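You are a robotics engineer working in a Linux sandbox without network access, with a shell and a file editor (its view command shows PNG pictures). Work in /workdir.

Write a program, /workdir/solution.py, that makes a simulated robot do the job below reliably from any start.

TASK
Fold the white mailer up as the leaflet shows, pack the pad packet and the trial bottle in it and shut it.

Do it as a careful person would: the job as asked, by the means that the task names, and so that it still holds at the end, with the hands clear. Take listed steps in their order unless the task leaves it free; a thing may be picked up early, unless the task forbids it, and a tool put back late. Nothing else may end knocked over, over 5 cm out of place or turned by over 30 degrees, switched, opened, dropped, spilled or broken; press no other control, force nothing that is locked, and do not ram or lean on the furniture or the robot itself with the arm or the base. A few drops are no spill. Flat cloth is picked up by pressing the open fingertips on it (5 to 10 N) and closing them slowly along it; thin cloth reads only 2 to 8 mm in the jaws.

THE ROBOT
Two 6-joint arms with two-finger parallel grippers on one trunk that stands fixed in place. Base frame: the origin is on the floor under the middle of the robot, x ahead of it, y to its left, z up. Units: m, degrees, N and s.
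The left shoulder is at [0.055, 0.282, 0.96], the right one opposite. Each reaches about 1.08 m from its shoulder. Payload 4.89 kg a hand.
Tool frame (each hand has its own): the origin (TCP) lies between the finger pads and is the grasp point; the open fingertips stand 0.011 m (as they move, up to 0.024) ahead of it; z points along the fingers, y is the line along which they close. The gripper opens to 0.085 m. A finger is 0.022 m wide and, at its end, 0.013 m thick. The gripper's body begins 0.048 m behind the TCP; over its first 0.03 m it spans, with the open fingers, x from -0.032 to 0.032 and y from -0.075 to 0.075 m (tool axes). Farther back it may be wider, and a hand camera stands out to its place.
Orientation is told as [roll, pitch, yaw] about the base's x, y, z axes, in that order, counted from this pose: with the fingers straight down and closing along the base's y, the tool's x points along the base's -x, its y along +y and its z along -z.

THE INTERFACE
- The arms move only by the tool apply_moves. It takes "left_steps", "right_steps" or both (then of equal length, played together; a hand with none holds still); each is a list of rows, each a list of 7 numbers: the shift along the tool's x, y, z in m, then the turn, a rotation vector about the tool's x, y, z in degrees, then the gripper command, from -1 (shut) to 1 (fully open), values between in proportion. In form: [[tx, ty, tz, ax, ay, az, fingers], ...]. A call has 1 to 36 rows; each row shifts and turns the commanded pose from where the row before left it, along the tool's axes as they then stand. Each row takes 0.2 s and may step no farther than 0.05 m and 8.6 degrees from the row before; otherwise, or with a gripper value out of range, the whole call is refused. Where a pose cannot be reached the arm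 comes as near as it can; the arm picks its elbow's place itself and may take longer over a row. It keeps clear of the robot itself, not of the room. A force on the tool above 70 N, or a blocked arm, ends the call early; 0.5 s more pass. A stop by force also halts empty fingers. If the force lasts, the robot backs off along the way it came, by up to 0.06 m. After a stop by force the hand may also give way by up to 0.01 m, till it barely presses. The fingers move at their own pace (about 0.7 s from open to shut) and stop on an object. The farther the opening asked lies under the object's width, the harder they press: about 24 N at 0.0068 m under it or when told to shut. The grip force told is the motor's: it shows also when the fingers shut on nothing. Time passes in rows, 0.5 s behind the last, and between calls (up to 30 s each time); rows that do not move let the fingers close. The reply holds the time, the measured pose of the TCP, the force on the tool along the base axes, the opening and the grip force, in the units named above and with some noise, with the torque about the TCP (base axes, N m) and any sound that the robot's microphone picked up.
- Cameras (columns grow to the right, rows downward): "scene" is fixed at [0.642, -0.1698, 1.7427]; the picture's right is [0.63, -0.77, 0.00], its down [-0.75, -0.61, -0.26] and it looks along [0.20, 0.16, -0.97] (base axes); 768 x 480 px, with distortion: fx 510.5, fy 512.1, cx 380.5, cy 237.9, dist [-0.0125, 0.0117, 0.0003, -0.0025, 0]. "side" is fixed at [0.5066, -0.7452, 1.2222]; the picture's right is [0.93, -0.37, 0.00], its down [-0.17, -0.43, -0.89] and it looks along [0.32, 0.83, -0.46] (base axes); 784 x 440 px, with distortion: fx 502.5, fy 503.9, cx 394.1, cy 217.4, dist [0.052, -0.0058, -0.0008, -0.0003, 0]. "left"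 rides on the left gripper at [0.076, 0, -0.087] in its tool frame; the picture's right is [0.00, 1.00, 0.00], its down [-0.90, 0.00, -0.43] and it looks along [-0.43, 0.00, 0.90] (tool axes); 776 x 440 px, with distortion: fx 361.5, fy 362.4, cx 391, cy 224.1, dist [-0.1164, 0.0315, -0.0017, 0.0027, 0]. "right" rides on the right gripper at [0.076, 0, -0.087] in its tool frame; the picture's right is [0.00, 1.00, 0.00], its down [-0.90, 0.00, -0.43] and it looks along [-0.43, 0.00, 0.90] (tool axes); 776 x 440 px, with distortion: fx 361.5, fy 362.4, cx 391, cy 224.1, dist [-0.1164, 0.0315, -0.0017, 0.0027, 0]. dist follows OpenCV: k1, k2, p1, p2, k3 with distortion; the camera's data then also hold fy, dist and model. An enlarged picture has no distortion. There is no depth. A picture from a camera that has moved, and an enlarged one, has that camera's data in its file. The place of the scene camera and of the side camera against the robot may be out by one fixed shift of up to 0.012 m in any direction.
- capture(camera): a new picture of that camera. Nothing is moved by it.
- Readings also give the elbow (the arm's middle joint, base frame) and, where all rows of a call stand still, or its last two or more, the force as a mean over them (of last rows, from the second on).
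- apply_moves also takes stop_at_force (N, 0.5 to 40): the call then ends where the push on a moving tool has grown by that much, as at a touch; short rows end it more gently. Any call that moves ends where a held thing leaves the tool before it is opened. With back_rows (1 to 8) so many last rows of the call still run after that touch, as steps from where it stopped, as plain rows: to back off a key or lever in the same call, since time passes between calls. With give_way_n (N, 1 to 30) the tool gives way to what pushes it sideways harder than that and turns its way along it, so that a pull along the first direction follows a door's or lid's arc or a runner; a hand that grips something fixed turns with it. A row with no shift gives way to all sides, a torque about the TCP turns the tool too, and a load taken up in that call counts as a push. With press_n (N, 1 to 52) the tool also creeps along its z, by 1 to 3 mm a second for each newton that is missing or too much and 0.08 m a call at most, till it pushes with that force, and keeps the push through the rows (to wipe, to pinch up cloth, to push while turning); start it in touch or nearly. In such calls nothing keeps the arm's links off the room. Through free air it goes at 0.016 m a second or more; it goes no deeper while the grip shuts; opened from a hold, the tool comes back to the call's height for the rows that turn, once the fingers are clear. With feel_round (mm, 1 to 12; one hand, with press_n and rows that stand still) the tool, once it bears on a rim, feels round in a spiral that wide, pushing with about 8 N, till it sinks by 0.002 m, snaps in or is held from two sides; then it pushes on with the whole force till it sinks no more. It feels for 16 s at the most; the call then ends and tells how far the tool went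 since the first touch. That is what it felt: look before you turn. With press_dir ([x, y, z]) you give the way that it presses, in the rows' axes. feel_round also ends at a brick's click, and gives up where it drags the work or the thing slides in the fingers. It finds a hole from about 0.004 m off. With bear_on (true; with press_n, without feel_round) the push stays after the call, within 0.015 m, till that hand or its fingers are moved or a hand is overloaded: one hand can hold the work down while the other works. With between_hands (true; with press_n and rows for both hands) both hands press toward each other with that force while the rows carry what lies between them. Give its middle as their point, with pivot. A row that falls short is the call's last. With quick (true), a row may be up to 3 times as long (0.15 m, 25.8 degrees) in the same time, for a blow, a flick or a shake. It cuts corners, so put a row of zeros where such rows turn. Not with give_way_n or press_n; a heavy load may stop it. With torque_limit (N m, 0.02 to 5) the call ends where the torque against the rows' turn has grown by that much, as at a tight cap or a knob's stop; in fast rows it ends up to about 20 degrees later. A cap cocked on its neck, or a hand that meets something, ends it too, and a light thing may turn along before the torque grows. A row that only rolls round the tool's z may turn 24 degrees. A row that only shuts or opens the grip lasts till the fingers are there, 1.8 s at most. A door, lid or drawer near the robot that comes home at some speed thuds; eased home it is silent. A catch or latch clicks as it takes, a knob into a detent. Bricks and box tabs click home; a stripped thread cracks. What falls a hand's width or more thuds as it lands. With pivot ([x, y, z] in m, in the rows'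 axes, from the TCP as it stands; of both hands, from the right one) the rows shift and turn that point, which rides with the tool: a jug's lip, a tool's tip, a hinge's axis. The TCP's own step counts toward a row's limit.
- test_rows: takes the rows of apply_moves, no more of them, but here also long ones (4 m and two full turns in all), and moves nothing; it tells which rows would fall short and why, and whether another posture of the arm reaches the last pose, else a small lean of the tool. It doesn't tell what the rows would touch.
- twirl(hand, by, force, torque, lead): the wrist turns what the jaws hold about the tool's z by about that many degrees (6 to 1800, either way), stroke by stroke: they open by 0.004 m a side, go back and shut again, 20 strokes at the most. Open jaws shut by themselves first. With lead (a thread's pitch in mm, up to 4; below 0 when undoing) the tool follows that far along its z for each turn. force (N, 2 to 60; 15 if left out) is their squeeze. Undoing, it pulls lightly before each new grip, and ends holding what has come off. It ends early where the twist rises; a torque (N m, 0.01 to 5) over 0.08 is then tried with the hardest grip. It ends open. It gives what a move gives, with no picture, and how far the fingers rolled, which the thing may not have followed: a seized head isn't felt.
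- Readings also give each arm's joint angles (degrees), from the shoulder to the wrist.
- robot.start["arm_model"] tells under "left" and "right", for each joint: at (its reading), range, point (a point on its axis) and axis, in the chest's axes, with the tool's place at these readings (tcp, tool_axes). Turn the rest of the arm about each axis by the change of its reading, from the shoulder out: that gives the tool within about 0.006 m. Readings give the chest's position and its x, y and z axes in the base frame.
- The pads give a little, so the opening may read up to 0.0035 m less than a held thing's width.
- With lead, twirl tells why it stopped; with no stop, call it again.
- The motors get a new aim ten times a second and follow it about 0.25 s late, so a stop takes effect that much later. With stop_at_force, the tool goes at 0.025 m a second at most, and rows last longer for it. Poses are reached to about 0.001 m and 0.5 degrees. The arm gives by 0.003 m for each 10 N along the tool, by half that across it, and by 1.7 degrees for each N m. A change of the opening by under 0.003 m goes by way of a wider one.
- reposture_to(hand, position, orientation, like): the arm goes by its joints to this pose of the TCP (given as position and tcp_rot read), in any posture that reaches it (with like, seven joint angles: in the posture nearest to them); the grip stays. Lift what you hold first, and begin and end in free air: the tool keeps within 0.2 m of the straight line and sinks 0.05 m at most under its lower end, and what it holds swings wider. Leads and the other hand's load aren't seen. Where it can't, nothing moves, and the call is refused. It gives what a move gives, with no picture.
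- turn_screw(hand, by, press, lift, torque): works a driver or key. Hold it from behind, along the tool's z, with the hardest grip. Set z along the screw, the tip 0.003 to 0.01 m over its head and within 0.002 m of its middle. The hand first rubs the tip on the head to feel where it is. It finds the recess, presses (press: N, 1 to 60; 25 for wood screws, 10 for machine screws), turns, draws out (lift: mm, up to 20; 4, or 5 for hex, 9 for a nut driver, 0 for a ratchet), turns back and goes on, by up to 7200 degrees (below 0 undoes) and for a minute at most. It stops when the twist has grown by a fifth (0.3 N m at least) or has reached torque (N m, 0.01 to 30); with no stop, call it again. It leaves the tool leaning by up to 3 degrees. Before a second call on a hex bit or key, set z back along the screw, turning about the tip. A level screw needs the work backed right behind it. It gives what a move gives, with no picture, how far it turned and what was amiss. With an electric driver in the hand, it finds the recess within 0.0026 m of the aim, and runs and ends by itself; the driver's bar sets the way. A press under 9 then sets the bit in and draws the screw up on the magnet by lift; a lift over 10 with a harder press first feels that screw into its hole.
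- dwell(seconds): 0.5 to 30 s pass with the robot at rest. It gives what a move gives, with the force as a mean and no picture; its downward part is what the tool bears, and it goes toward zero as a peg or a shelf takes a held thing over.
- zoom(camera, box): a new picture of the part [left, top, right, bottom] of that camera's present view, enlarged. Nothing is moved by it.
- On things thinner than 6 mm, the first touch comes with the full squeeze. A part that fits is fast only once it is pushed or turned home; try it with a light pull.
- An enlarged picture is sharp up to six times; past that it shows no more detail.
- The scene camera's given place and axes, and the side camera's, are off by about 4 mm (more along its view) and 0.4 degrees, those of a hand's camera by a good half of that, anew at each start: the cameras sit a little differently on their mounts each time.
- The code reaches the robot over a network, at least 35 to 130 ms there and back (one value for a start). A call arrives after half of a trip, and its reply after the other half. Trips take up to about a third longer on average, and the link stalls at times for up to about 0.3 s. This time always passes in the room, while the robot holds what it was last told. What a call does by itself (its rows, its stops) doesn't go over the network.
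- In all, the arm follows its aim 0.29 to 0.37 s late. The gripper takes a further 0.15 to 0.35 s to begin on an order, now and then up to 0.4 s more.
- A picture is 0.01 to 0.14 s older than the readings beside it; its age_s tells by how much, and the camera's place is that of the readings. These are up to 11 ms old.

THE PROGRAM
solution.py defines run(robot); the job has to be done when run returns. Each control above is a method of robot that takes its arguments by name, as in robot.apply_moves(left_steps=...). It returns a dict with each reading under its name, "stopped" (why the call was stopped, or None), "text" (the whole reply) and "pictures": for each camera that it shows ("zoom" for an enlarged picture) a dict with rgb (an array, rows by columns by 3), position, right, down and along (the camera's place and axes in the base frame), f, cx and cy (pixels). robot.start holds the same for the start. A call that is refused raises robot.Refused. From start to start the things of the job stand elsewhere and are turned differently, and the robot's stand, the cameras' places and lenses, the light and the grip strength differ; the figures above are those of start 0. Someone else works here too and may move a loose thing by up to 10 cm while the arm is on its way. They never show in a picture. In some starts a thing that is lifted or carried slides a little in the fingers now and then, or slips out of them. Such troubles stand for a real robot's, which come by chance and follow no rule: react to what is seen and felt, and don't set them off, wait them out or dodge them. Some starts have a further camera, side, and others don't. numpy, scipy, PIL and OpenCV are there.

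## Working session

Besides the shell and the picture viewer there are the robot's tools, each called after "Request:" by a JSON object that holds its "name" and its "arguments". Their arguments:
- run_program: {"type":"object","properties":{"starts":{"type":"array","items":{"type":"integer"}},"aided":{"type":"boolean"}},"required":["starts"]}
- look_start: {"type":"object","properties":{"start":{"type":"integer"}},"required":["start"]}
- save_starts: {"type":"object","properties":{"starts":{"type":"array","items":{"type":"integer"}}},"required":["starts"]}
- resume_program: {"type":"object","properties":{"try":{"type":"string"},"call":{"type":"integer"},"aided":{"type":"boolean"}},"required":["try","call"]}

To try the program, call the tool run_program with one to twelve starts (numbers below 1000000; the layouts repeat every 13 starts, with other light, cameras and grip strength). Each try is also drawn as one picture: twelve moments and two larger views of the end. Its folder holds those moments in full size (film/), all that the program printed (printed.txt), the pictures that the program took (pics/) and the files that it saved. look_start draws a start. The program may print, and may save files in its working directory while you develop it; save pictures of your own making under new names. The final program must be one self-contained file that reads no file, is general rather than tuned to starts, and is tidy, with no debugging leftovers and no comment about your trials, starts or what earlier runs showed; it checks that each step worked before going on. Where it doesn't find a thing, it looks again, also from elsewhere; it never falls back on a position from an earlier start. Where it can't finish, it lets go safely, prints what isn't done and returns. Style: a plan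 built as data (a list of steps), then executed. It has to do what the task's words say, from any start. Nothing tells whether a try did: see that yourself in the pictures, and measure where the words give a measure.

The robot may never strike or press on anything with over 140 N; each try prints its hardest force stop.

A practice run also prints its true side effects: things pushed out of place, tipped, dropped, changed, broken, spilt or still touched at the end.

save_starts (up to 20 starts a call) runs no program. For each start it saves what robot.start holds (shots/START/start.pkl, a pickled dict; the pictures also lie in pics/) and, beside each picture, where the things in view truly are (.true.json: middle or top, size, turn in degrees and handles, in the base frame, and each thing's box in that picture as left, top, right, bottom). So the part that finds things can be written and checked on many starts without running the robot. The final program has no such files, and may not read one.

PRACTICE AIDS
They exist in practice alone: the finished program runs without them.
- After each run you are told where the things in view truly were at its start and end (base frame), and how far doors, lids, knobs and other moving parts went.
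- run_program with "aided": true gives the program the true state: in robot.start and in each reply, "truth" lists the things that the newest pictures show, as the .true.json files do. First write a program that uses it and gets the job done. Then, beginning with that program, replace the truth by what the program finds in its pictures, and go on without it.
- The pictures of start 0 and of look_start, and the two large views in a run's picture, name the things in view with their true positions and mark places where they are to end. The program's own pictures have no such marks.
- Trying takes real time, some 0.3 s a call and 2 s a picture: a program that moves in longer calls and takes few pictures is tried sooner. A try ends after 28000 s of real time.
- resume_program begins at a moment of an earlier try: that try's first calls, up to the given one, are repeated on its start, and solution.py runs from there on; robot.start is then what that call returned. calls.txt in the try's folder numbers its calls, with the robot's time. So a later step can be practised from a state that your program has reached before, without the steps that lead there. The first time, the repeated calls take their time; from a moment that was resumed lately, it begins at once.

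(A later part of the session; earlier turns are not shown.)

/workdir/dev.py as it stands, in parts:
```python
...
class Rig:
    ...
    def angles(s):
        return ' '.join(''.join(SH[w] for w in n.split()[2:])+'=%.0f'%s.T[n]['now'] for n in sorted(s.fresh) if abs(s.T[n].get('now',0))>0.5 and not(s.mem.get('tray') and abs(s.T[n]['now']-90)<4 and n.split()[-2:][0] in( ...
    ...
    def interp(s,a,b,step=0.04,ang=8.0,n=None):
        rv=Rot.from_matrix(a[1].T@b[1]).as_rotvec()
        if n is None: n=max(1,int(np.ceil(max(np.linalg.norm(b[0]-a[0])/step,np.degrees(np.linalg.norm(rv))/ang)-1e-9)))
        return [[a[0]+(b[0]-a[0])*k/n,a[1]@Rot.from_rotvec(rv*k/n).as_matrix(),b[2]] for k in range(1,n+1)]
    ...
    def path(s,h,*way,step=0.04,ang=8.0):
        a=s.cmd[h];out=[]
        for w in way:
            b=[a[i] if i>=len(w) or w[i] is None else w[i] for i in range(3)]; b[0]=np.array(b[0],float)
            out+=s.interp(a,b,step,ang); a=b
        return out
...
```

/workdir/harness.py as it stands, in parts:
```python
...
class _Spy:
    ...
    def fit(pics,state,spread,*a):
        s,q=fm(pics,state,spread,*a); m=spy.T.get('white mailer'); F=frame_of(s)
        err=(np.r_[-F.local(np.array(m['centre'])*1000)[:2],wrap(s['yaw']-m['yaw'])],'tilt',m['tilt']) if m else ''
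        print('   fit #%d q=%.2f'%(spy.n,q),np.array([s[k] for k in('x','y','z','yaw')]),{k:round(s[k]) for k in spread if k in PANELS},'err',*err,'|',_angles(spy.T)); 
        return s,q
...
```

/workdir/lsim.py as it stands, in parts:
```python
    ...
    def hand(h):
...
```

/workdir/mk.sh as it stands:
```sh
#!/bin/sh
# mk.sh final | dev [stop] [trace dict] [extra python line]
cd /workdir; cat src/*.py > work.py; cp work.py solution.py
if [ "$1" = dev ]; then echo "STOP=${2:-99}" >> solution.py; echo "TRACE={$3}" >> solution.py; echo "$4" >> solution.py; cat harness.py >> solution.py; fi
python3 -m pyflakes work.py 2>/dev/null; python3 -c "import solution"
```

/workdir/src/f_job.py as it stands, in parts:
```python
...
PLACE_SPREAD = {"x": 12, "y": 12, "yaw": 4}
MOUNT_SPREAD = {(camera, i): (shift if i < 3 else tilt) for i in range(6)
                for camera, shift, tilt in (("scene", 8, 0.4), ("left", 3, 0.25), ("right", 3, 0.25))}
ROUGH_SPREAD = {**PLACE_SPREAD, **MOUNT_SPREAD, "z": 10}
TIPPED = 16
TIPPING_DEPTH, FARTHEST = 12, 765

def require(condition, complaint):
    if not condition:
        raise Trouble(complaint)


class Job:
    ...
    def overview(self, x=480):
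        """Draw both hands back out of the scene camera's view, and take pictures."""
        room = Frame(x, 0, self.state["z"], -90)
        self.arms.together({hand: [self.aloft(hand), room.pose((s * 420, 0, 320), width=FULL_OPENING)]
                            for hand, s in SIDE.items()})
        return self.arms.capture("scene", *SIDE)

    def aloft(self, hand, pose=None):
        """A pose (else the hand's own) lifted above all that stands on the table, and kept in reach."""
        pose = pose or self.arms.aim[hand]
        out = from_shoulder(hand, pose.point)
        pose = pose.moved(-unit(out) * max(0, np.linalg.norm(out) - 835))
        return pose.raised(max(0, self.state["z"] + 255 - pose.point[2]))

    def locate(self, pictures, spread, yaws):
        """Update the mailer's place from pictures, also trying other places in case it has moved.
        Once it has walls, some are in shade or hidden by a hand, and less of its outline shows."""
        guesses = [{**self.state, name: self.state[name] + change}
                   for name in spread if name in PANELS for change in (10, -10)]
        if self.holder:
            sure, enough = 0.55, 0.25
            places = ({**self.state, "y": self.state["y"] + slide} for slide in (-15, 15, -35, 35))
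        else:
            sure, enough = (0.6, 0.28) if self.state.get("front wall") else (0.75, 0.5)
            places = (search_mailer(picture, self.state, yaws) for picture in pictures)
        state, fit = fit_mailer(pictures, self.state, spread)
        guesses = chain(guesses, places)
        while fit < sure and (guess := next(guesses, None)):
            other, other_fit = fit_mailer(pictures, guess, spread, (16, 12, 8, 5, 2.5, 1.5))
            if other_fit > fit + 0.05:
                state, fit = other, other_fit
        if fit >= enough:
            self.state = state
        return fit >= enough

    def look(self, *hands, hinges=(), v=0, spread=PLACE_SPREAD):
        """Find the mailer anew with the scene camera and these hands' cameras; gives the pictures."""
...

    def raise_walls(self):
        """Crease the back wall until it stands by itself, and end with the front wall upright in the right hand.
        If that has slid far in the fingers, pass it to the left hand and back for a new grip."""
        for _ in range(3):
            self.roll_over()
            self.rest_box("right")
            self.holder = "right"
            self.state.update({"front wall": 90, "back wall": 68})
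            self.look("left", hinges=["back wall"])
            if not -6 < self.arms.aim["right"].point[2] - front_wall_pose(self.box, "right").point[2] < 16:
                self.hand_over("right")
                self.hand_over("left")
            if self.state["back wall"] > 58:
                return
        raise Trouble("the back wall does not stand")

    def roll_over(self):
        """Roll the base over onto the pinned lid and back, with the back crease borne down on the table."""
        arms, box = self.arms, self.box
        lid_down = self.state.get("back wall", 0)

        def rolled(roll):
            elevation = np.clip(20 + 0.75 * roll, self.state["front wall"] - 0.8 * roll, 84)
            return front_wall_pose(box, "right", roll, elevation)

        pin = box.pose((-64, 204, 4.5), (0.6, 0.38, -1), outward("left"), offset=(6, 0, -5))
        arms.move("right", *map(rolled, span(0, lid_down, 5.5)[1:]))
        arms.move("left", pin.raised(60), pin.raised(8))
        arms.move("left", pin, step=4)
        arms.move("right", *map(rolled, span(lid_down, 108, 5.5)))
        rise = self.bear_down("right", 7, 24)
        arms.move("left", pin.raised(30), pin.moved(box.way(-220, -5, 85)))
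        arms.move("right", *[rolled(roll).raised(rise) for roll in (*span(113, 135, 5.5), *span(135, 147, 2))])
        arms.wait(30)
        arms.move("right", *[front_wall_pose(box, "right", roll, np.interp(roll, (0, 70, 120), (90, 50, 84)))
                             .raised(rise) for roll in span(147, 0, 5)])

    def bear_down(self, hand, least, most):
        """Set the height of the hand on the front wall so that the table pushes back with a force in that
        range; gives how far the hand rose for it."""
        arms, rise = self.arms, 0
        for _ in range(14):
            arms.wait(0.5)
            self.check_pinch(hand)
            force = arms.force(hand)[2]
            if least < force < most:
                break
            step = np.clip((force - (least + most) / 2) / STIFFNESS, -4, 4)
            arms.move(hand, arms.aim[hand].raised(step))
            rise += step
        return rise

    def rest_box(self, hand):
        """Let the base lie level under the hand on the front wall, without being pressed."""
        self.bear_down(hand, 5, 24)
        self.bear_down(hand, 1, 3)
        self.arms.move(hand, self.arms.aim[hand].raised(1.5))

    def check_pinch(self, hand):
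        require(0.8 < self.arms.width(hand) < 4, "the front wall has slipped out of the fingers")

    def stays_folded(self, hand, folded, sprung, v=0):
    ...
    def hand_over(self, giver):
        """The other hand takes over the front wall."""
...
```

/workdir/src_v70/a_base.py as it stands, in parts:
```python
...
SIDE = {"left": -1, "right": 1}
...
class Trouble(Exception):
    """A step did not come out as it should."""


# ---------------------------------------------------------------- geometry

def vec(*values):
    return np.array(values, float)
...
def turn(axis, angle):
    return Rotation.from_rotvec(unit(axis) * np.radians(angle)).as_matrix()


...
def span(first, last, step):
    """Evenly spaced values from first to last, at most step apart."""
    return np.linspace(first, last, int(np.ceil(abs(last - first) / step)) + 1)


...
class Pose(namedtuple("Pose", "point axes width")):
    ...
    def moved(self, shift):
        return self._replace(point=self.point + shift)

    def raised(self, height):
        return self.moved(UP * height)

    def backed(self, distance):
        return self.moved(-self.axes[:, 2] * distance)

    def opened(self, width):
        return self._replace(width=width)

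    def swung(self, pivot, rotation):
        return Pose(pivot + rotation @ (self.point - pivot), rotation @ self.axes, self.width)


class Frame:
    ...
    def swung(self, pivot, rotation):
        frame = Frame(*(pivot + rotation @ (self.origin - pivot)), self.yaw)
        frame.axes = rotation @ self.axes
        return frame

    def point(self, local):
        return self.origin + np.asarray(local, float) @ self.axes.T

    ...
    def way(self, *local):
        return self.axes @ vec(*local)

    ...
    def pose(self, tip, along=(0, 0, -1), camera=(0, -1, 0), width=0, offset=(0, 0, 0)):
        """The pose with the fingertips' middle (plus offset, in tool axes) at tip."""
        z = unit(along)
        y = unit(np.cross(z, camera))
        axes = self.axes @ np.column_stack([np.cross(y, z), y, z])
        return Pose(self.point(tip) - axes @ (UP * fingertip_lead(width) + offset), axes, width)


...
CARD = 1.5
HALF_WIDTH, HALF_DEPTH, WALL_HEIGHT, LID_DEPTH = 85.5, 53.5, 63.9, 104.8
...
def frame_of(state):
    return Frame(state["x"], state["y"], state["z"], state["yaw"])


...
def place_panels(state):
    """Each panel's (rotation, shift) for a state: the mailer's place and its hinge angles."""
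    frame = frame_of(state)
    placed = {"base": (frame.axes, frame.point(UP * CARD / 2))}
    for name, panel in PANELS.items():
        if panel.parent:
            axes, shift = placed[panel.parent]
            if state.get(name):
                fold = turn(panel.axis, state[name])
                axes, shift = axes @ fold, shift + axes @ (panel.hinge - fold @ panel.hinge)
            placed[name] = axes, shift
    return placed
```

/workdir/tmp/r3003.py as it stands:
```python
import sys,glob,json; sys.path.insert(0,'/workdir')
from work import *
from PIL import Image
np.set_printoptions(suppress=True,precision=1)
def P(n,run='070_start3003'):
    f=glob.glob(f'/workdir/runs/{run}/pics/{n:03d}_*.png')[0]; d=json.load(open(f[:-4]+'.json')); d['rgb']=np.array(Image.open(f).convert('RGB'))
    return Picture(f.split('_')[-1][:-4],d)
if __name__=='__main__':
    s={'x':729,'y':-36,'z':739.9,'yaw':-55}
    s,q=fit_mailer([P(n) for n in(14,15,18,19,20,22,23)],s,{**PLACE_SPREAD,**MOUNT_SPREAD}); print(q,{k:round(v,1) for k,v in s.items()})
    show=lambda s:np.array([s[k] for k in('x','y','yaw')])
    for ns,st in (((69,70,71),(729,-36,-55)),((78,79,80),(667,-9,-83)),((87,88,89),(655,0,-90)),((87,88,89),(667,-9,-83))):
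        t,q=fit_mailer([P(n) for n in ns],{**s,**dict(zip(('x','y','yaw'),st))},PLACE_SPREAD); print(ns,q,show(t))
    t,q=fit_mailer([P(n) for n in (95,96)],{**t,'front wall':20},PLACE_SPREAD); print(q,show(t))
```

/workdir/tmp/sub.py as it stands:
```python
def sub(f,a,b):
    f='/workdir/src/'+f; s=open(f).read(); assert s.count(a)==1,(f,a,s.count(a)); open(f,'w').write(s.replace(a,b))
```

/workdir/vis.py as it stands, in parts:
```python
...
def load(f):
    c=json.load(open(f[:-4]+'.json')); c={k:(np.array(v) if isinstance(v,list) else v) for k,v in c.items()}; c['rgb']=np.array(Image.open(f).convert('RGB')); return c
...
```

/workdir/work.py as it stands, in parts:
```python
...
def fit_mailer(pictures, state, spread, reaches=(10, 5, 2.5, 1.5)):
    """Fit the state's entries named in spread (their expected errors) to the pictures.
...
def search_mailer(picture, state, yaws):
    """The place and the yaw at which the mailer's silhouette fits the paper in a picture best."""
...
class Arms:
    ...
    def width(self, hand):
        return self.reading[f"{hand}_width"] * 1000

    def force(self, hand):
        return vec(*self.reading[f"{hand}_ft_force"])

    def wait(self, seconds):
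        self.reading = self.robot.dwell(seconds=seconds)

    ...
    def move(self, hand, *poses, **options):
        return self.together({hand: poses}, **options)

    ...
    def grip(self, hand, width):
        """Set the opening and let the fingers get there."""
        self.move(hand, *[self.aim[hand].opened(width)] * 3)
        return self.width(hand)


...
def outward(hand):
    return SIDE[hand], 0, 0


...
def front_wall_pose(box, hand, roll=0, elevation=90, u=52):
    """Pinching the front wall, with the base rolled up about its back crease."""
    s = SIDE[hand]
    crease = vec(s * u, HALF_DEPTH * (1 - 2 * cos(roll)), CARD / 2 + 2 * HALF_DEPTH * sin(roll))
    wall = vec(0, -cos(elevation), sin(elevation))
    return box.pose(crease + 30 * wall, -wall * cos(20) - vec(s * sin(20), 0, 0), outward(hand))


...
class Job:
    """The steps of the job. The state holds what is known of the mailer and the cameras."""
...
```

```bash
cd /workdir; python3 - <<'E'
import sys; sys.path.insert(0,'tmp')
from sub import sub
sub('a_base.py','''    """A step did not come out as it should."""
''','''    """A step did not come out as it should."""


class Slipped(Trouble):
    """The front wall has got away from the hand that held it."""
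''')
sub('a_base.py','''    """Each panel's (rotation, shift) for a state: the mailer's place and its hinge angles."""
    frame = frame_of(state)
''','''    """Each panel's (rotation, shift) for a state: the mailer's place and its hinge angles.
    With a roll, the back wall lies on the table and the base stands up from it by that angle."""
    frame = frame_of(state)
    if "roll" in state:
        frame = frame.swung(frame.point((0, HALF_DEPTH, CARD / 2)), turn(frame.way(-1, 0, 0), state["roll"]))
        state = {**state, "back wall": state["roll"]}
''')
s=open('src/f_job.py').read()
a=s.index('    def raise_walls(self):'); b=s.index('    def bear_down(self')
new='''    def raise_walls(self):
        """Crease the back wall until it stands by itself, and end with the front wall upright in the right hand.
        If that has slid far in the fingers, pass it to the left hand and back for a new grip."""
        for _ in range(4):
            try:
                self.roll_over()
                self.rest_box("right")
            except Slipped:
                self.catch_front_wall()
                continue
            self.holder = "right"
            self.state.update({"front wall": 90, "back wall": 68})
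            self.look("left", hinges=["back wall"])
            if not -6 < self.arms.aim["right"].point[2] - front_wall_pose(self.box, "right").point[2] < 16:
                self.hand_over("right")
                self.hand_over("left")
            if self.state["back wall"] > 58:
                return
        raise Trouble("the back wall does not stand")

    def roll_over(self):
        """Roll the base over onto the pinned lid and back, with the back crease borne down on the table."""
        arms, box = self.arms, self.box

        def rolled(roll):
            return front_wall_pose(box, "right", roll, min(84, 20 + 0.75 * roll))

        def carry(poses):
            for first in range(0, len(poses), 7):
                arms.move("right", *poses[first:first + 7])
                self.check_pinch("right")

        lid_down = self.state.get("back wall", 0)
        arms.move("right", rolled(lid_down), step=10, bend=4)
        self.check_pinch("right")
        pin = box.pose((-64, 204, 4.5), (0.6, 0.38, -1), outward("left"), offset=(6, 0, -5))
        arms.move("left", pin.raised(60), pin.raised(8))
        arms.move("left", pin, step=4)
        carry([rolled(roll) for roll in span(lid_down, 108, 5.5)])
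        rise = self.bear_down("right", 7, 24)
        arms.move("left", pin.raised(30), pin.moved(box.way(-220, -5, 85)))
        carry([rolled(roll).raised(rise) for roll in (*span(113, 135, 5.5), *span(135, 147, 2))])
        arms.wait(30)
        carry([front_wall_pose(box, "right", roll, np.interp(roll, (0, 70, 120), (90, 50, 84))).raised(rise)
               for roll in span(147, 0, 5)])

    def catch_front_wall(self):
        """Grasp the front wall anew once it has got away, and take the bench for the mailer's place again.
        Left to itself, the mailer lies on its lid with the base standing up."""
        arms, self.holder = self.arms, None
        arms.move("right", arms.aim["right"].backed(50))
        pictures, yaws = self.overview(), self.state["yaw"] + span(-12, 12, 4)
        guesses = [search_mailer(pictures[0], {**self.state, "roll": roll, "front wall": fold}, yaws)
                   for roll in (10, 30, 50, 70) for fold in (-40, 0, 40)]
        fits = [fit_mailer(pictures, guess, {**PLACE_SPREAD, "roll": 10, "front wall": 15}, WIDE_REACHES)
                for guess in guesses]
        self.state = max(fits, key=lambda fit: fit[1])[0]
        self.look(*SIDE, hinges=["roll", "front wall"])
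        roll = max(0, self.state.pop("roll"))
        pinch = front_wall_pose(self.box, "right", roll, np.clip(roll + self.state["front wall"], 20, 100)).opened(56)
        arms.move("right", self.aloft("right", pinch.backed(70)), pinch.backed(70))
        arms.move("right", pinch, step=20)
        arms.grip("right", 0)
        self.state.update(x=self.bench.origin[0], y=self.bench.origin[1], yaw=self.bench.yaw)
        self.state["back wall"] = roll

'''
open('src/f_job.py','w').write(s[:a]+new+s[b:])
sub('f_job.py','''        require(0.8 < self.arms.width(hand) < 4, "the front wall has slipped out of the fingers")
''','''        if not 0.8 < self.arms.width(hand) < 4:
            raise Slipped("the front wall has slipped out of the fingers")
''')
sub('f_job.py','spread, (16, 12, 8, 5, 2.5, 1.5))','spread, WIDE_REACHES)')
sub('f_job.py','TIPPED = 16\n','WIDE_REACHES = 16, 12, 8, 5, 2.5, 1.5\nTIPPED = 16\n')
E
./mk.sh final; cat > tmp/t.py <<'E'
import time
from r3003 import *
s={'x':729,'y':-36,'z':739.9,'yaw':-55}
s,q=fit_mailer([P(n) for n in(14,15,18,19,20,22,23)],s,{**PLACE_SPREAD,**MOUNT_SPREAD}); s.update(x=657,y=0,yaw=-90)
pictures=[P(n) for n in (122,123,124)]; t=time.time()
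for roll in (10,30,50,70):
  for fold in(-40,0,40):
    g=search_mailer(pictures[0],{**s,'roll':roll,'front wall':fold},-90+span(-12,12,4))
    r,q=fit_mailer(pictures,g,{**PLACE_SPREAD,'roll':10,'front wall':15},WIDE_REACHES); print(roll,fold,round(q,2),np.array([r[k] for k in('x','y','yaw','roll','front wall')]))
print(time.time()-t)
E
cd tmp; python3 t.py
```

```text
10 -40 0.06 [720.4 -22.4 -89.8   4.4 -40. ]
10 0 0.07 [720.5 -20.2 -89.7   4.7   0. ]
10 40 0.32 [665.4 -15.7 -89.7  30.3  40. ]
30 -40 0.59 [665.5 -15.6 -89.7  48.8   2.3]
30 0 0.63 [665.5 -15.7 -89.7  48.3   5.1]
30 40 0.74 [665.5 -15.7 -89.7  48.6  28.4]
50 -40 0.63 [665.5 -15.7 -89.7  48.4   5. ]
50 0 0.63 [665.5 -15.7 -89.7  48.4   5.1]
50 40 0.76 [665.5 -15.6 -89.7  48.5  42.1]
70 -40 0.4 [652.6 -15.3 -89.8  77.9 -43.2]
70 0 0.37 [652.6 -14.7 -89.9  80.1  -8. ]
70 40 0.34 [652.5 -14.8 -89.9  80.1   7.1]
2.1711981296539307
```

```bash
cd /workdir; python3 - <<'E'
import pickle
key=lambda n:round(pickle.load(open(f'/workdir/shots/{n}/start.pkl','rb'))['left_position'][0]*1e4)
cases={13:(1,5),14:(2,4),15:(3,5),16:(4,3),17:(5,3),18:(7,2),19:(8,3),23:(9,4)}
assert len({key(n) for n in cases})==len(cases)
open('/workdir/tmp/inject.py','w').write('''
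SLIDES=%r
_ro=Job.roll_over
def _roll(self):
    arms=self.arms; k=round(arms.robot.start['left_position'][0]*1e4); case=SLIDES.pop(k,None); mv=arms.move; n=[0]
    def move(hand,*poses,**o):
        if case and hand=='right' and len(poses)>2:
            n[0]+=1
            if n[0]==case[0]:
                j=case[1]; p=poses[j]; q=p.backed(45)
                print('   SLIP',case); mv(hand,*poses[:j+1]); mv(hand,*[p.opened(7)]*3,q.opened(7),*[q]*4,step=8); poses=[x.backed(45) for x in poses[j:]]
        return mv(hand,*poses,**o)
    arms.move=move
    try: _ro(self)
    finally: del arms.move
Job.roll_over=_roll
_bd=Job.bear_down
def _b(s,*a): r=_bd(s,*a); print('   bear',a,round(r,1),s.arms.force('right')); return r
Job.bear_down=_b
_cf=Job.catch_front_wall
def _c(s): _cf(s); print('   caught',round(s.state['back wall']),round(s.state['front wall']),s.arms.width('right'),s.arms.force('right'))
Job.catch_front_wall=_c
'''%({key(n):c for n,c in cases.items()},))
E
./mk.sh dev 7 '' "$(cat tmp/inject.py)"
```

```text
(no output)
```

Request:
{"name": "run_program", "arguments": {"starts": [13,14,15,16,17,18,19,23], "aided": true}}

```text
start 13: the program ran to its end; ended at 231 s after 145 calls; force stops 0; side effects: mailer front is still touched; picture: runs/080_start13/film.png
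truly, at the start (base frame, m): white mailer middle [0.729, -0.036, 0.741], turned -55.0 degrees; pad packet middle [0.858, 0.331, 0.749], turned 96.0 degrees; white mailer inside top [0.732, -0.034, 0.742], turned -55.0 degrees; trial bottle middle [0.777, -0.315, 0.75], turned 146.0 degrees; white mailer left inner wall middle [0.623, 0.117, 0.741], turned to -0.0 degrees (shut 90.0, open 0.0); white mailer left back ear middle [0.737, 0.099, 0.741], turned to 0.0 degrees (shut 90.0, open 0.0); white mailer left wall top middle [0.642, 0.089, 0.741], turned to -0.0 degrees (shut 90.0, open 0.0); white mailer right front ear middle [0.721, -0.172, 0.741], turned to -0.0 degrees (shut 90.0, open 0.0); white mailer left lid wing middle [0.811, 0.144, 0.741], turned to 0.0 degrees (shut 90.0, open 0.0); white mailer front wall middle [0.659, -0.085, 0.741], turned to 0.0 degrees (shut 90.0, open 0.0); white mailer left outer wall middle [0.662, 0.061, 0.741], turned to -0.0 degrees (shut 90.0, open 0.0); white mailer right outer wall middle [0.796, -0.133, 0.741], turned to -0.0 degrees (shut 90.0, open 0.0); white mailer left front ear middle [0.599, 0.004, 0.741], turned to -0.0 degrees (shut 90.0, open 0.0); white mailer right wall top middle [0.815, -0.162, 0.741], turned to 0.0 degrees (shut 90.0, open 0.0); white mailer back wall middle [0.799, 0.012, 0.741], turned to -0.0 degrees (shut 90.0, open 0.0); white mailer right inner wall middle [0.835, -0.189, 0.741], turned to 0.0 degrees (shut 90.0, open 0.0)
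truly, at the end (base frame, m): white mailer middle [0.656, 0.0, 0.741], turned -90.0 degrees; pad packet middle [0.859, 0.382, 0.749], turned -180.0 degrees; white mailer inside top [0.66, 0.0, 0.742], turned -90.0 degrees; trial bottle middle [0.775, -0.38, 0.75], turned -180.0 degrees; white mailer right front ear middle [0.603, -0.107, 0.772], turned to 0.4 degrees (shut 90.0, open 0.0); white mailer front wall middle [0.603, 0.0, 0.773], turned to 89.6 degrees (shut 90.0, open 0.0); white mailer right outer wall middle [0.657, -0.118, 0.741], turned to 0.4 degrees (shut 90.0, open 0.0); white mailer right wall top middle [0.657, -0.152, 0.742], turned to 0.1 degrees (shut 90.0, open 0.0); white mailer right back ear middle [0.716, -0.107, 0.771], turned to 0.2 degrees (shut 90.0, open 0.0); white mailer back wall middle [0.716, 0.0, 0.773], turned to 79.5 degrees (shut 90.0, open 0.0); white mailer right lid wing middle [0.732, -0.102, 0.856], turned to 0.5 degrees (shut 90.0, open 0.0); white mailer right inner wall middle [0.657, -0.186, 0.742], turned to -0.3 degrees (shut 90.0, open 0.0); white mailer lid middle [0.732, 0.0, 0.855], turned to -0.1 degrees (shut 90.0, open 0.0); white mailer left front ear middle [0.603, 0.107, 0.772], turned to 0.1 degrees (shut 90.0, open 0.0); white mailer left back ear middle [0.693, 0.086, 0.775], turned to 83.0 degrees (shut 90.0, open 0.0); white mailer left lid wing middle [0.732, 0.101, 0.856], turned to 0.1 degrees (shut 90.0, open 0.0)
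truly, parts that move: white mailer left inner wall turns from 90 (shut) to 0 (open) degrees: -0 at the start, -0.3 to -0 on the way, -0.3 at the end; white mailer left back ear turns from 90 (shut) to 0 (open) degrees: 0 at the start, 0 to 160.6 on the way, 83 at the end; white mailer left wall top turns from 90 (shut) to 0 (open) degrees: -0 at the start, -0.4 to -0 on the way, -0.3 at the end; white mailer right front ear turns from 90 (shut) to 0 (open) degrees: -0 at the start, -0.1 to 0.5 on the way, 0.4 at the end; white mailer left lid wing turns from 90 (shut) to 0 (open) degrees: 0 at the start, 0 to 0.1 on the way, 0.1 at the end; white mailer front wall turns from 90 (shut) to 0 (open) degrees: 0 at the start, -68 to 89.9 on the way, 89.6 at the end; white mailer left outer wall turns from 90 (shut) to 0 (open) degrees: -0 at the start, -0.8 to 1 on the way, 0.4 at the end; white mailer right outer wall turns from 90 (shut) to 0 (open) degrees: -0 at the start, -2.1 to 1 on the way, 0.4 at the end
END Bw=80 Fw=90 LBe=83 {'pad packet': array([-381.3,  203.8, []

start 14: the program ran to its end; ended at 239 s after 146 calls; force stops 0; side effects: mailer front is still touched; picture: runs/080_start14/film.png
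truly, at the start (base frame, m): white mailer middle [0.768, -0.103, 0.741], turned -130.0 degrees; pad packet middle [0.708, 0.136, 0.749], turned 163.0 degrees; white mailer inside top [0.771, -0.106, 0.742], turned -130.0 degrees; trial bottle middle [0.752, -0.415, 0.75], turned -88.0 degrees; white mailer front wall middle [0.702, -0.049, 0.741], turned to 0.0 degrees (shut 90.0, open 0.0); white mailer left front ear middle [0.772, 0.033, 0.741], turned to -0.0 degrees (shut 90.0, open 0.0); white mailer right front ear middle [0.635, -0.131, 0.741], turned to -0.0 degrees (shut 90.0, open 0.0)
truly, at the end (base frame, m): white mailer middle [0.657, 0.0, 0.741], turned -90.0 degrees; pad packet middle [0.717, 0.379, 0.749], turned 180.0 degrees; white mailer inside top [0.661, 0.0, 0.742], turned -90.0 degrees; trial bottle middle [0.757, -0.479, 0.75], turned -178.0 degrees; white mailer right front ear middle [0.603, -0.107, 0.772], turned to 0.9 degrees (shut 90.0, open 0.0); white mailer front wall middle [0.603, 0.0, 0.773], turned to 89.7 degrees (shut 90.0, open 0.0); white mailer right outer wall middle [0.656, -0.118, 0.742], turned to 0.5 degrees (shut 90.0, open 0.0); white mailer right wall top middle [0.656, -0.152, 0.742], turned to 0.1 degrees (shut 90.0, open 0.0); white mailer right back ear middle [0.715, -0.107, 0.771], turned to 0.5 degrees (shut 90.0, open 0.0); white mailer back wall middle [0.716, 0.0, 0.773], turned to 79.8 degrees (shut 90.0, open 0.0); white mailer right inner wall middle [0.656, -0.186, 0.742], turned to 0.0 degrees (shut 90.0, open 0.0); white mailer right lid wing middle [0.732, -0.102, 0.856], turned to 0.3 degrees (shut 90.0, open 0.0); white mailer lid middle [0.732, 0.0, 0.855], turned to -0.6 degrees (shut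 90.0, open 0.0); white mailer left front ear middle [0.604, 0.107, 0.772], turned to 0.6 degrees (shut 90.0, open 0.0); white mailer left back ear middle [0.693, 0.086, 0.775], turned to 84.1 degrees (shut 90.0, open 0.0); white mailer left lid wing middle [0.732, 0.101, 0.856], turned to 0.2 degrees (shut 90.0, open 0.0)
truly, parts that move: white mailer front wall turns from 90 (shut) to 0 (open) degrees: 0 at the start, -72.5 to 90.1 on the way, 89.7 at the end; white mailer left front ear turns from 90 (shut) to 0 (open) degrees: -0 at the start, -0 to 0.7 on the way, 0.6 at the end; white mailer right front ear turns from 90 (shut) to 0 (open) degrees: -0 at the start, -0 to 0.9 on the way, 0.9 at the end; white mailer right inner wall turns from 90 (shut) to 0 (open) degrees: 0 at the start, 0 to 0.1 on the way, 0 at the end; white mailer right wall top turns from 90 (shut) to 0 (open) degrees: 0 at the start, 0 to 0.1 on the way, 0.1 at the end; white mailer right outer wall turns from 90 (shut) to 0 (open) degrees: -0 at the start, -3.5 to 0.9 on the way, 0.5 at the end; white mailer right back ear turns from 90 (shut) to 0 (open) degrees: 0 at the start, -4.7 to 0.5 on the way, 0.5 at the end; white mailer back wall turns from 90 (shut) to 0 (open) degrees: -0 at the start, -0 to 145.8 on the way, 79.8 at the end
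END Bw=80 Fw=90 LBe=84 {'pad packet': array([-379.8,   60.2, []

start 15: the program ran to its end; ended at 169 s after 107 calls; force stops 0; side effects: mailer on the floor; picture: runs/080_start15/film.png
truly, at the start (base frame, m): white mailer middle [0.828, -0.017, 0.741], turned 51.0 degrees; pad packet middle [0.726, 0.37, 0.749], turned -160.0 degrees; white mailer inside top [0.825, -0.014, 0.742], turned 51.0 degrees; trial bottle middle [0.857, -0.351, 0.75], turned 33.0 degrees; white mailer tuck flap middle [0.633, 0.142, 0.741], turned to -0.0 degrees (shut 90.0, open 0.0); white mailer right lid wing middle [0.759, 0.17, 0.741], turned to 0.0 degrees (shut 90.0, open 0.0); white mailer lid middle [0.696, 0.091, 0.741], turned to -0.0 degrees (shut 90.0, open 0.0); white mailer right back ear middle [0.83, 0.119, 0.741], turned to 0.0 degrees (shut 90.0, open 0.0); white mailer back wall middle [0.761, 0.037, 0.741], turned to -0.0 degrees (shut 90.0, open 0.0); white mailer left lid wing middle [0.631, 0.012, 0.741], turned to 0.0 degrees (shut 90.0, open 0.0); white mailer left back ear middle [0.695, -0.047, 0.741], turned to 0.0 degrees (shut 90.0, open 0.0); white mailer right outer wall middle [0.902, 0.075, 0.741], turned to -0.0 degrees (shut 90.0, open 0.0); white mailer right wall top middle [0.924, 0.102, 0.741], turned to 0.0 degrees (shut 90.0, open 0.0); white mailer right inner wall middle [0.945, 0.128, 0.741], turned to 0.0 degrees (shut 90.0, open 0.0); white mailer left inner wall middle [0.711, -0.161, 0.741], turned to 0.0 degrees (shut 90.0, open 0.0); white mailer left wall top middle [0.732, -0.135, 0.741], turned to 0.0 degrees (shut 90.0, open 0.0)
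truly, at the end (base frame, m): white mailer middle [0.415, -0.016, 0.051], turned -86.0 degrees; pad packet middle [0.726, 0.37, 0.749], turned -160.0 degrees; white mailer inside top [0.413, -0.016, 0.054], turned -86.0 degrees; trial bottle middle [0.857, -0.351, 0.75], turned 33.0 degrees
truly, parts that move: white mailer tuck flap turns from 90 (shut) to 0 (open) degrees: -0 at the start, -0 to 0.4 on the way, 0.4 at the end; white mailer right lid wing turns from 90 (shut) to 0 (open) degrees: 0 at the start, 0 to 0.7 on the way, 0.6 at the end; white mailer lid turns from 90 (shut) to 0 (open) degrees: -0 at the start, -0 to 51.3 on the way, 24.2 at the end; white mailer right back ear turns from 90 (shut) to 0 (open) degrees: 0 at the start, -10.2 to 0.7 on the way, 0.7 at the end; white mailer back wall turns from 90 (shut) to 0 (open) degrees: -0 at the start, -0 to 146 on the way, 127.3 at the end; white mailer left lid wing turns from 90 (shut) to 0 (open) degrees: 0 at the start, 0 to 0.3 on the way, 0.3 at the end; white mailer left back ear turns from 90 (shut) to 0 (open) degrees: 0 at the start, 0 to 0.4 on the way, 0.1 at the end; white mailer right outer wall turns from 90 (shut) to 0 (open) degrees: -0 at the start, -1.3 to 0.3 on the way, -0.8 at the end
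Fw=19 ["FAILED RuntimeError('UNREACH left row 11 [ 940.   204.1 1014.7] [  5.2  80.9   2.   52.   89.8 -63. ] e=0.285') [('raise_walls', 'self.catch_front_wal"]

start 16: the program ran to its end; ended at 299 s after 182 calls; force stops 0; side effects: mailer front is still touched; picture: runs/080_start16/film.png
truly, at the start (base frame, m): white mailer middle [0.757, -0.059, 0.741], turned -69.0 degrees; pad packet middle [0.81, 0.25, 0.749], turned -168.0 degrees; white mailer inside top [0.76, -0.057, 0.742], turned -69.0 degrees; trial bottle middle [0.771, -0.323, 0.75], turned -167.0 degrees; white mailer right front ear middle [0.716, -0.188, 0.741], turned to -0.0 degrees (shut 90.0, open 0.0); white mailer right inner wall middle [0.823, -0.232, 0.741], turned to 0.0 degrees (shut 90.0, open 0.0); white mailer right wall top middle [0.811, -0.201, 0.741], turned to 0.0 degrees (shut 90.0, open 0.0); white mailer right outer wall middle [0.799, -0.169, 0.741], turned to -0.0 degrees (shut 90.0, open 0.0); white mailer front wall middle [0.677, -0.089, 0.741], turned to 0.0 degrees (shut 90.0, open 0.0); white mailer left inner wall middle [0.691, 0.115, 0.741], turned to 0.0 degrees (shut 90.0, open 0.0); white mailer left wall top middle [0.703, 0.084, 0.741], turned to 0.0 degrees (shut 90.0, open 0.0); white mailer left outer wall middle [0.715, 0.052, 0.741], turned to -0.0 degrees (shut 90.0, open 0.0); white mailer left front ear middle [0.64, 0.012, 0.741], turned to -0.0 degrees (shut 90.0, open 0.0); white mailer right back ear middle [0.873, -0.129, 0.741], turned to 0.0 degrees (shut 90.0, open 0.0); white mailer left back ear middle [0.797, 0.071, 0.741], turned to 0.0 degrees (shut 90.0, open 0.0)
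truly, at the end (base frame, m): white mailer middle [0.657, -0.006, 0.742], turned -90.0 degrees; pad packet middle [0.816, 0.379, 0.749], turned 180.0 degrees; white mailer inside top [0.661, -0.006, 0.743], turned -90.0 degrees; trial bottle middle [0.756, -0.38, 0.75], turned 180.0 degrees; white mailer right front ear middle [0.604, -0.113, 0.773], turned to 0.6 degrees (shut 90.0, open 0.0); white mailer front wall middle [0.604, -0.006, 0.774], turned to 89.0 degrees (shut 90.0, open 0.0); white mailer right outer wall middle [0.658, -0.124, 0.742], turned to 0.4 degrees (shut 90.0, open 0.0); white mailer right wall top middle [0.658, -0.158, 0.742], turned to 0.3 degrees (shut 90.0, open 0.0); white mailer right back ear middle [0.718, -0.113, 0.771], turned to 0.2 degrees (shut 90.0, open 0.0); white mailer back wall middle [0.718, -0.006, 0.772], turned to 78.1 degrees (shut 90.0, open 0.0); white mailer right inner wall middle [0.658, -0.192, 0.743], turned to 0.0 degrees (shut 90.0, open 0.0); white mailer right lid wing middle [0.737, -0.107, 0.855], turned to 0.8 degrees (shut 90.0, open 0.0); white mailer lid middle [0.737, -0.006, 0.854], turned to -0.1 degrees (shut 90.0, open 0.0); white mailer left front ear middle [0.604, 0.101, 0.773], turned to 0.3 degrees (shut 90.0, open 0.0); white mailer left back ear middle [0.695, 0.081, 0.776], turned to 82.3 degrees (shut 90.0, open 0.0); white mailer left lid wing middle [0.737, 0.096, 0.855], turned to 0.2 degrees (shut 90.0, open 0.0)
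truly, parts that move: white mailer right front ear turns from 90 (shut) to 0 (open) degrees: -0 at the start, -0 to 0.6 on the way, 0.6 at the end; white mailer right inner wall turns from 90 (shut) to 0 (open) degrees: 0 at the start, 0 to 0.1 on the way, 0 at the end; white mailer right wall top turns from 90 (shut) to 0 (open) degrees: 0 at the start, 0 to 0.5 on the way, 0.3 at the end; white mailer right outer wall turns from 90 (shut) to 0 (open) degrees: -0 at the start, -3.9 to 0.9 on the way, 0.4 at the end; white mailer front wall turns from 90 (shut) to 0 (open) degrees: 0 at the start, -67.1 to 90.1 on the way, 89 at the end; white mailer left inner wall turns from 90 (shut) to 0 (open) degrees: 0 at the start, 0 to 0.1 on the way, 0.1 at the end; white mailer left wall top turns from 90 (shut) to 0 (open) degrees: 0 at the start, 0 to 0.1 on the way, 0.1 at the end; white mailer left outer wall turns from 90 (shut) to 0 (open) degrees: -0 at the start, -0.7 to 1.5 on the way, 0 at the end
END Bw=78 Fw=89 LBe=82 {'pad packet': array([-383.9,  160.2, []

start 17: the program ran to its end; ended at 195 s after 122 calls; force stops 0; side effects: mailer on the floor; picture: runs/080_start17/film.png
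truly, at the start (base frame, m): white mailer middle [0.749, 0.106, 0.741], turned -92.0 degrees; pad packet middle [0.916, 0.352, 0.749], turned -1.0 degrees; white mailer inside top [0.753, 0.106, 0.742], turned -92.0 degrees; trial bottle middle [0.661, -0.228, 0.75], turned -73.0 degrees; white mailer left front ear middle [0.668, 0.216, 0.741], turned to -0.0 degrees (shut 90.0, open 0.0); white mailer left inner wall middle [0.755, 0.292, 0.741], turned to 0.0 degrees (shut 90.0, open 0.0); white mailer left wall top middle [0.754, 0.259, 0.741], turned to 0.0 degrees (shut 90.0, open 0.0); white mailer left outer wall middle [0.753, 0.224, 0.741], turned to -0.0 degrees (shut 90.0, open 0.0); white mailer right inner wall middle [0.743, -0.08, 0.741], turned to 0.0 degrees (shut 90.0, open 0.0); white mailer front wall middle [0.664, 0.109, 0.741], turned to 0.0 degrees (shut 90.0, open 0.0); white mailer left back ear middle [0.836, 0.211, 0.741], turned to 0.0 degrees (shut 90.0, open 0.0); white mailer right wall top middle [0.744, -0.046, 0.741], turned to 0.0 degrees (shut 90.0, open 0.0); white mailer right front ear middle [0.662, 0.002, 0.741], turned to -0.0 degrees (shut 90.0, open 0.0); white mailer right outer wall middle [0.745, -0.012, 0.741], turned to -0.0 degrees (shut 90.0, open 0.0)
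truly, at the end (base frame, m): white mailer middle [0.47, -0.028, 0.044], turned -89.0 degrees; pad packet middle [0.897, 0.439, 0.749], turned 0.0 degrees; white mailer inside top [0.466, -0.028, 0.045], turned -89.0 degrees; trial bottle middle [0.677, -0.378, 0.75], turned 0.0 degrees
truly, parts that move: white mailer left front ear turns from 90 (shut) to 0 (open) degrees: -0 at the start, -0 to 0.6 on the way, 0.5 at the end; white mailer left inner wall turns from 90 (shut) to 0 (open) degrees: 0 at the start, 0 to 0 on the way, 0 at the end; white mailer left wall top turns from 90 (shut) to 0 (open) degrees: 0 at the start, 0 to 0.3 on the way, 0.3 at the end; white mailer left outer wall turns from 90 (shut) to 0 (open) degrees: -0 at the start, -0.2 to 0.8 on the way, 0.6 at the end; white mailer right inner wall turns from 90 (shut) to 0 (open) degrees: 0 at the start, 0 to 0 on the way, 0 at the end; white mailer front wall turns from 90 (shut) to 0 (open) degrees: 0 at the start, -66.1 to 50.8 on the way, 12.7 at the end; white mailer left back ear turns from 90 (shut) to 0 (open) degrees: 0 at the start, 0 to 0.5 on the way, 0.1 at the end; white mailer right wall top turns from 90 (shut) to 0 (open) degrees: 0 at the start, 0 to 1.3 on the way, 0.5 at the end
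Fw=18 ["FAILED RuntimeError('UNREACH left row 10 [ 927.5  245.4 1016.3] [  2.6  74.4   2.   62.2  89.9 -65.2] e=0.140') [('raise_walls', 'self.catch_front_wal"]

start 18: the program ran to its end; ended at 332 s after 202 calls; force stops 0; side effects: mailer front is still touched; picture: runs/080_start18/film.png
truly, at the start (base frame, m): white mailer middle [0.802, -0.09, 0.741], turned 42.0 degrees; pad packet middle [0.775, 0.238, 0.749], turned -36.0 degrees; white mailer inside top [0.799, -0.087, 0.742], turned 42.0 degrees; trial bottle middle [0.985, -0.239, 0.75], turned -35.0 degrees; white mailer left inner wall middle [0.663, -0.214, 0.741], turned to -0.0 degrees (shut 90.0, open 0.0); white mailer left front ear middle [0.778, -0.224, 0.741], turned to -0.0 degrees (shut 90.0, open 0.0); white mailer left wall top middle [0.688, -0.191, 0.741], turned to -0.0 degrees (shut 90.0, open 0.0); white mailer left outer wall middle [0.714, -0.168, 0.741], turned to -0.0 degrees (shut 90.0, open 0.0); white mailer right lid wing middle [0.764, 0.105, 0.741], turned to 0.0 degrees (shut 90.0, open 0.0); white mailer tuck flap middle [0.635, 0.098, 0.741], turned to -0.0 degrees (shut 90.0, open 0.0); white mailer left back ear middle [0.666, -0.099, 0.741], turned to 0.0 degrees (shut 90.0, open 0.0); white mailer front wall middle [0.858, -0.154, 0.741], turned to 0.0 degrees (shut 90.0, open 0.0); white mailer lid middle [0.689, 0.037, 0.741], turned to -0.0 degrees (shut 90.0, open 0.0); white mailer right back ear middle [0.826, 0.044, 0.741], turned to 0.0 degrees (shut 90.0, open 0.0); white mailer back wall middle [0.745, -0.026, 0.741], turned to -0.0 degrees (shut 90.0, open 0.0); white mailer left lid wing middle [0.613, -0.03, 0.741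], turned to 0.0 degrees (shut 90.0, open 0.0)
truly, at the end (base frame, m): white mailer middle [0.599, -0.003, 0.755], turned -90.0 degrees; pad packet middle [0.765, 0.38, 0.749], turned 0.0 degrees; white mailer inside top [0.595, -0.003, 0.755], turned -90.0 degrees; trial bottle middle [0.905, -0.381, 0.75], turned 0.0 degrees; white mailer right front ear middle [0.653, -0.11, 0.778], turned to 0.8 degrees (shut 90.0, open 0.0); white mailer right lid wing middle [0.641, -0.105, 0.741], turned to 0.0 degrees (shut 90.0, open 0.0); white mailer front wall middle [0.652, -0.003, 0.779], turned to -97.8 degrees (shut 90.0, open 0.0); white mailer lid middle [0.64, -0.003, 0.74], turned to 68.1 degrees (shut 90.0, open 0.0); white mailer right outer wall middle [0.599, -0.121, 0.756], turned to -0.7 degrees (shut 90.0, open 0.0); white mailer tuck flap middle [0.714, -0.003, 0.774], turned to 0.7 degrees (shut 90.0, open 0.0); white mailer right back ear middle [0.566, -0.11, 0.739], turned to -9.1 degrees (shut 90.0, open 0.0); white mailer back wall middle [0.569, -0.004, 0.74], turned to 144.5 degrees (shut 90.0, open 0.0); white mailer right wall top middle [0.6, -0.156, 0.756], turned to 0.7 degrees (shut 90.0, open 0.0); white mailer right inner wall middle [0.6, -0.189, 0.756], turned to 0.5 degrees (shut 90.0, open 0.0); white mailer left lid wing middle [0.64, 0.098, 0.74], turned to 0.0 degrees (shut 90.0, open 0.0); white mailer left front ear middle [0.652, 0.104, 0.778], turned to 0.6 degrees (shut 90.0, open 0.0)
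truly, parts that move: white mailer left inner wall turns from 90 (shut) to 0 (open) degrees: -0 at the start, -1.2 to 0.1 on the way, -1.1 at the end; white mailer left front ear turns from 90 (shut) to 0 (open) degrees: -0 at the start, -7.4 to 0.8 on the way, 0.6 at the end; white mailer left wall top turns from 90 (shut) to 0 (open) degrees: -0 at the start, -0.1 to -0 on the way, -0.1 at the end; white mailer left outer wall turns from 90 (shut) to 0 (open) degrees: -0 at the start, -3.5 to 0.9 on the way, -2.1 at the end; white mailer right lid wing turns from 90 (shut) to 0 (open) degrees: 0 at the start, 0 to 1 on the way, 0 at the end; white mailer tuck flap turns from 90 (shut) to 0 (open) degrees: -0 at the start, -0.1 to 0.8 on the way, 0.7 at the end; white mailer left back ear turns from 90 (shut) to 0 (open) degrees: 0 at the start, -0.1 to 3.5 on the way, 3.2 at the end; white mailer front wall turns from 90 (shut) to 0 (open) degrees: 0 at the start, -133.1 to 20.1 on the way, -97.8 at the end
Bw=144 Fw=-98 lid=68 RBe=-9 ['FAILED Trouble(\'the mailer is not seen in the shape it should have\') [(\'raise_walls\', \'self.look("left", hinges=["back wall"])\'), (\'look\', \'raise Trou']

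start 19: the program ran to its end; ended at 214 s after 141 calls; force stops 0; side effects: mailer front is still touched; picture: runs/080_start19/film.png
truly, at the start (base frame, m): white mailer middle [0.787, 0.079, 0.741], turned -67.0 degrees; pad packet middle [0.725, 0.424, 0.749], turned 166.0 degrees; white mailer inside top [0.791, 0.08, 0.742], turned -67.0 degrees; trial bottle middle [0.794, -0.194, 0.75], turned -30.0 degrees; white mailer left inner wall middle [0.714, 0.25, 0.741], turned to 0.0 degrees (shut 90.0, open 0.0); white mailer right front ear middle [0.753, -0.053, 0.741], turned to -0.0 degrees (shut 90.0, open 0.0); white mailer left wall top middle [0.727, 0.219, 0.741], turned to 0.0 degrees (shut 90.0, open 0.0); white mailer left outer wall middle [0.741, 0.187, 0.741], turned to -0.0 degrees (shut 90.0, open 0.0); white mailer front wall middle [0.709, 0.045, 0.741], turned to 0.0 degrees (shut 90.0, open 0.0); white mailer right inner wall middle [0.861, -0.092, 0.741], turned to 0.0 degrees (shut 90.0, open 0.0); white mailer right wall top middle [0.847, -0.061, 0.741], turned to 0.0 degrees (shut 90.0, open 0.0); white mailer left back ear middle [0.822, 0.21, 0.741], turned to 0.0 degrees (shut 90.0, open 0.0); white mailer right outer wall middle [0.834, -0.03, 0.741], turned to -0.0 degrees (shut 90.0, open 0.0); white mailer left front ear middle [0.668, 0.144, 0.741], turned to -0.0 degrees (shut 90.0, open 0.0); white mailer left lid wing middle [0.904, 0.24, 0.741], turned to 0.0 degrees (shut 90.0, open 0.0)
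truly, at the end (base frame, m): white mailer middle [0.55, 0.002, 0.754], turned -90.0 degrees; pad packet middle [0.725, 0.424, 0.749], turned 166.0 degrees; white mailer inside top [0.546, 0.002, 0.753], turned -90.0 degrees; trial bottle middle [0.797, -0.38, 0.75], turned 0.0 degrees; white mailer right front ear middle [0.603, -0.105, 0.779], turned to 1.4 degrees (shut 90.0, open 0.0); white mailer front wall middle [0.604, 0.002, 0.781], turned to -95.1 degrees (shut 90.0, open 0.0); white mailer right lid wing middle [0.592, -0.1, 0.741], turned to 0.0 degrees (shut 90.0, open 0.0); white mailer lid middle [0.592, 0.002, 0.741], turned to 68.1 degrees (shut 90.0, open 0.0); white mailer tuck flap middle [0.664, 0.001, 0.778], turned to 0.4 degrees (shut 90.0, open 0.0); white mailer right outer wall middle [0.549, -0.116, 0.754], turned to -0.7 degrees (shut 90.0, open 0.0); white mailer right wall top middle [0.549, -0.15, 0.754], turned to 0.4 degrees (shut 90.0, open 0.0); white mailer right back ear middle [0.517, -0.104, 0.736], turned to -9.1 degrees (shut 90.0, open 0.0); white mailer back wall middle [0.521, 0.002, 0.738], turned to 144.5 degrees (shut 90.0, open 0.0); white mailer right inner wall middle [0.549, -0.184, 0.754], turned to 0.0 degrees (shut 90.0, open 0.0); white mailer left front ear middle [0.605, 0.109, 0.78], turned to 1.1 degrees (shut 90.0, open 0.0); white mailer left lid wing middle [0.593, 0.103, 0.742], turned to 0.0 degrees (shut 90.0, open 0.0)
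truly, parts that move: white mailer left inner wall turns from 90 (shut) to 0 (open) degrees: 0 at the start, 0 to 0 on the way, 0 at the end; white mailer right front ear turns from 90 (shut) to 0 (open) degrees: -0 at the start, -0 to 1.5 on the way, 1.4 at the end; white mailer left wall top turns from 90 (shut) to 0 (open) degrees: 0 at the start, 0 to 0 on the way, 0 at the end; white mailer left outer wall turns from 90 (shut) to 0 (open) degrees: -0 at the start, -0.8 to 0.4 on the way, -0.2 at the end; white mailer front wall turns from 90 (shut) to 0 (open) degrees: 0 at the start, -122.2 to 19.6 on the way, -95.1 at the end; white mailer right inner wall turns from 90 (shut) to 0 (open) degrees: 0 at the start, 0 to 0 on the way, 0 at the end; white mailer right wall top turns from 90 (shut) to 0 (open) degrees: 0 at the start, 0 to 0.5 on the way, 0.4 at the end; white mailer left back ear turns from 90 (shut) to 0 (open) degrees: 0 at the start, 0 to 0.1 on the way, 0 at the end
Bw=144 Fw=-95 lid=68 RBe=-9 ['FAILED Trouble(\'the mailer is not seen in the shape it should have\') [(\'raise_walls\', \'self.look("left", hinges=["back wall"])\'), (\'look\', \'raise Trou']

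start 23: the program ran to its end; ended at 86 s after 68 calls; force stops 1, the hardest at 70 N; side effects: mailer is still touched; mailer lid is still touched; mailer left side is still touched; picture: runs/080_start23/film.png
truly, at the start (base frame, m): white mailer middle [0.854, -0.094, 0.741], turned 80.0 degrees; pad packet middle [0.965, 0.397, 0.749], turned 87.0 degrees; white mailer inside top [0.85, -0.094, 0.742], turned 80.0 degrees; trial bottle middle [0.8, -0.43, 0.75], turned 179.0 degrees; white mailer right lid wing middle [0.703, 0.035, 0.741], turned to 0.0 degrees (shut 90.0, open 0.0); white mailer left lid wing middle [0.669, -0.166, 0.741], turned to 0.0 degrees (shut 90.0, open 0.0); white mailer right back ear middle [0.79, 0.025, 0.741], turned to -0.0 degrees (shut 90.0, open 0.0); white mailer tuck flap middle [0.607, -0.052, 0.741], turned to -0.0 degrees (shut 90.0, open 0.0); white mailer right inner wall middle [0.886, 0.089, 0.741], turned to 0.0 degrees (shut 90.0, open 0.0); white mailer left back ear middle [0.753, -0.186, 0.741], turned to 0.0 degrees (shut 90.0, open 0.0); white mailer lid middle [0.687, -0.066, 0.741], turned to -0.0 degrees (shut 90.0, open 0.0); white mailer right wall top middle [0.88, 0.056, 0.741], turned to 0.0 degrees (shut 90.0, open 0.0); white mailer right outer wall middle [0.874, 0.022, 0.741], turned to -0.0 degrees (shut 90.0, open 0.0)
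truly, at the end (base frame, m): white mailer middle [0.857, -0.092, 0.741], turned 72.0 degrees; pad packet middle [0.915, 0.4, 0.749], turned 180.0 degrees; white mailer inside top [0.853, -0.091, 0.742], turned 72.0 degrees; trial bottle middle [0.8, -0.43, 0.75], turned 179.0 degrees; white mailer left outer wall middle [0.821, -0.205, 0.741], turned to 0.0 degrees (shut 90.0, open 0.0); white mailer right lid wing middle [0.726, 0.057, 0.741], turned to 0.2 degrees (shut 90.0, open 0.0); white mailer lid middle [0.696, -0.04, 0.741], turned to 0.0 degrees (shut 90.0, open 0.0); white mailer left front ear middle [0.904, -0.22, 0.741], turned to 0.2 degrees (shut 90.0, open 0.0); white mailer left wall top middle [0.81, -0.237, 0.741], turned to 0.0 degrees (shut 90.0, open 0.0); white mailer back wall middle [0.776, -0.066, 0.741], turned to -0.0 degrees (shut 90.0, open 0.0); white mailer right back ear middle [0.81, 0.035, 0.741], turned to 0.3 degrees (shut 90.0, open 0.0); white mailer front wall middle [0.938, -0.119, 0.741], turned to 0.3 degrees (shut 90.0, open 0.0); white mailer left inner wall middle [0.8, -0.269, 0.741], turned to 0.0 degrees (shut 90.0, open 0.0); white mailer left back ear middle [0.744, -0.168, 0.741], turned to 0.2 degrees (shut 90.0, open 0.0); white mailer tuck flap middle [0.618, -0.015, 0.741], turned to -0.0 degrees (shut 90.0, open 0.0); white mailer left lid wing middle [0.663, -0.136, 0.741], turned to 0.2 degrees (shut 90.0, open 0.0)
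truly, parts that move: white mailer right lid wing turns from 90 (shut) to 0 (open) degrees: 0 at the start, 0 to 0.2 on the way, 0.2 at the end; white mailer left lid wing turns from 90 (shut) to 0 (open) degrees: 0 at the start, 0 to 0.2 on the way, 0.2 at the end; white mailer right back ear turns from 90 (shut) to 0 (open) degrees: -0 at the start, -0 to 0.3 on the way, 0.3 at the end; white mailer tuck flap turns from 90 (shut) to 0 (open) degrees: -0 at the start, -0 to -0 on the way, -0 at the end; white mailer right inner wall turns from 90 (shut) to 0 (open) degrees: 0 at the start, 0 to 0 on the way, -0 at the end; white mailer left back ear turns from 90 (shut) to 0 (open) degrees: 0 at the start, 0 to 0.2 on the way, 0.2 at the end; white mailer lid turns from 90 (shut) to 0 (open) degrees: -0 at the start, -0 to -0 on the way, 0 at the end; white mailer right wall top turns from 90 (shut) to 0 (open) degrees: 0 at the start, 0 to 0 on the way, -0 at the end
FAILED Trouble('a move was stopped: stopped in row 6 (right  ["FAILED Trouble('a move was stopped: stopped in row 6 (right hand): the force on the tool passed its limit at 70 N (the readings are from after the sto"]
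```

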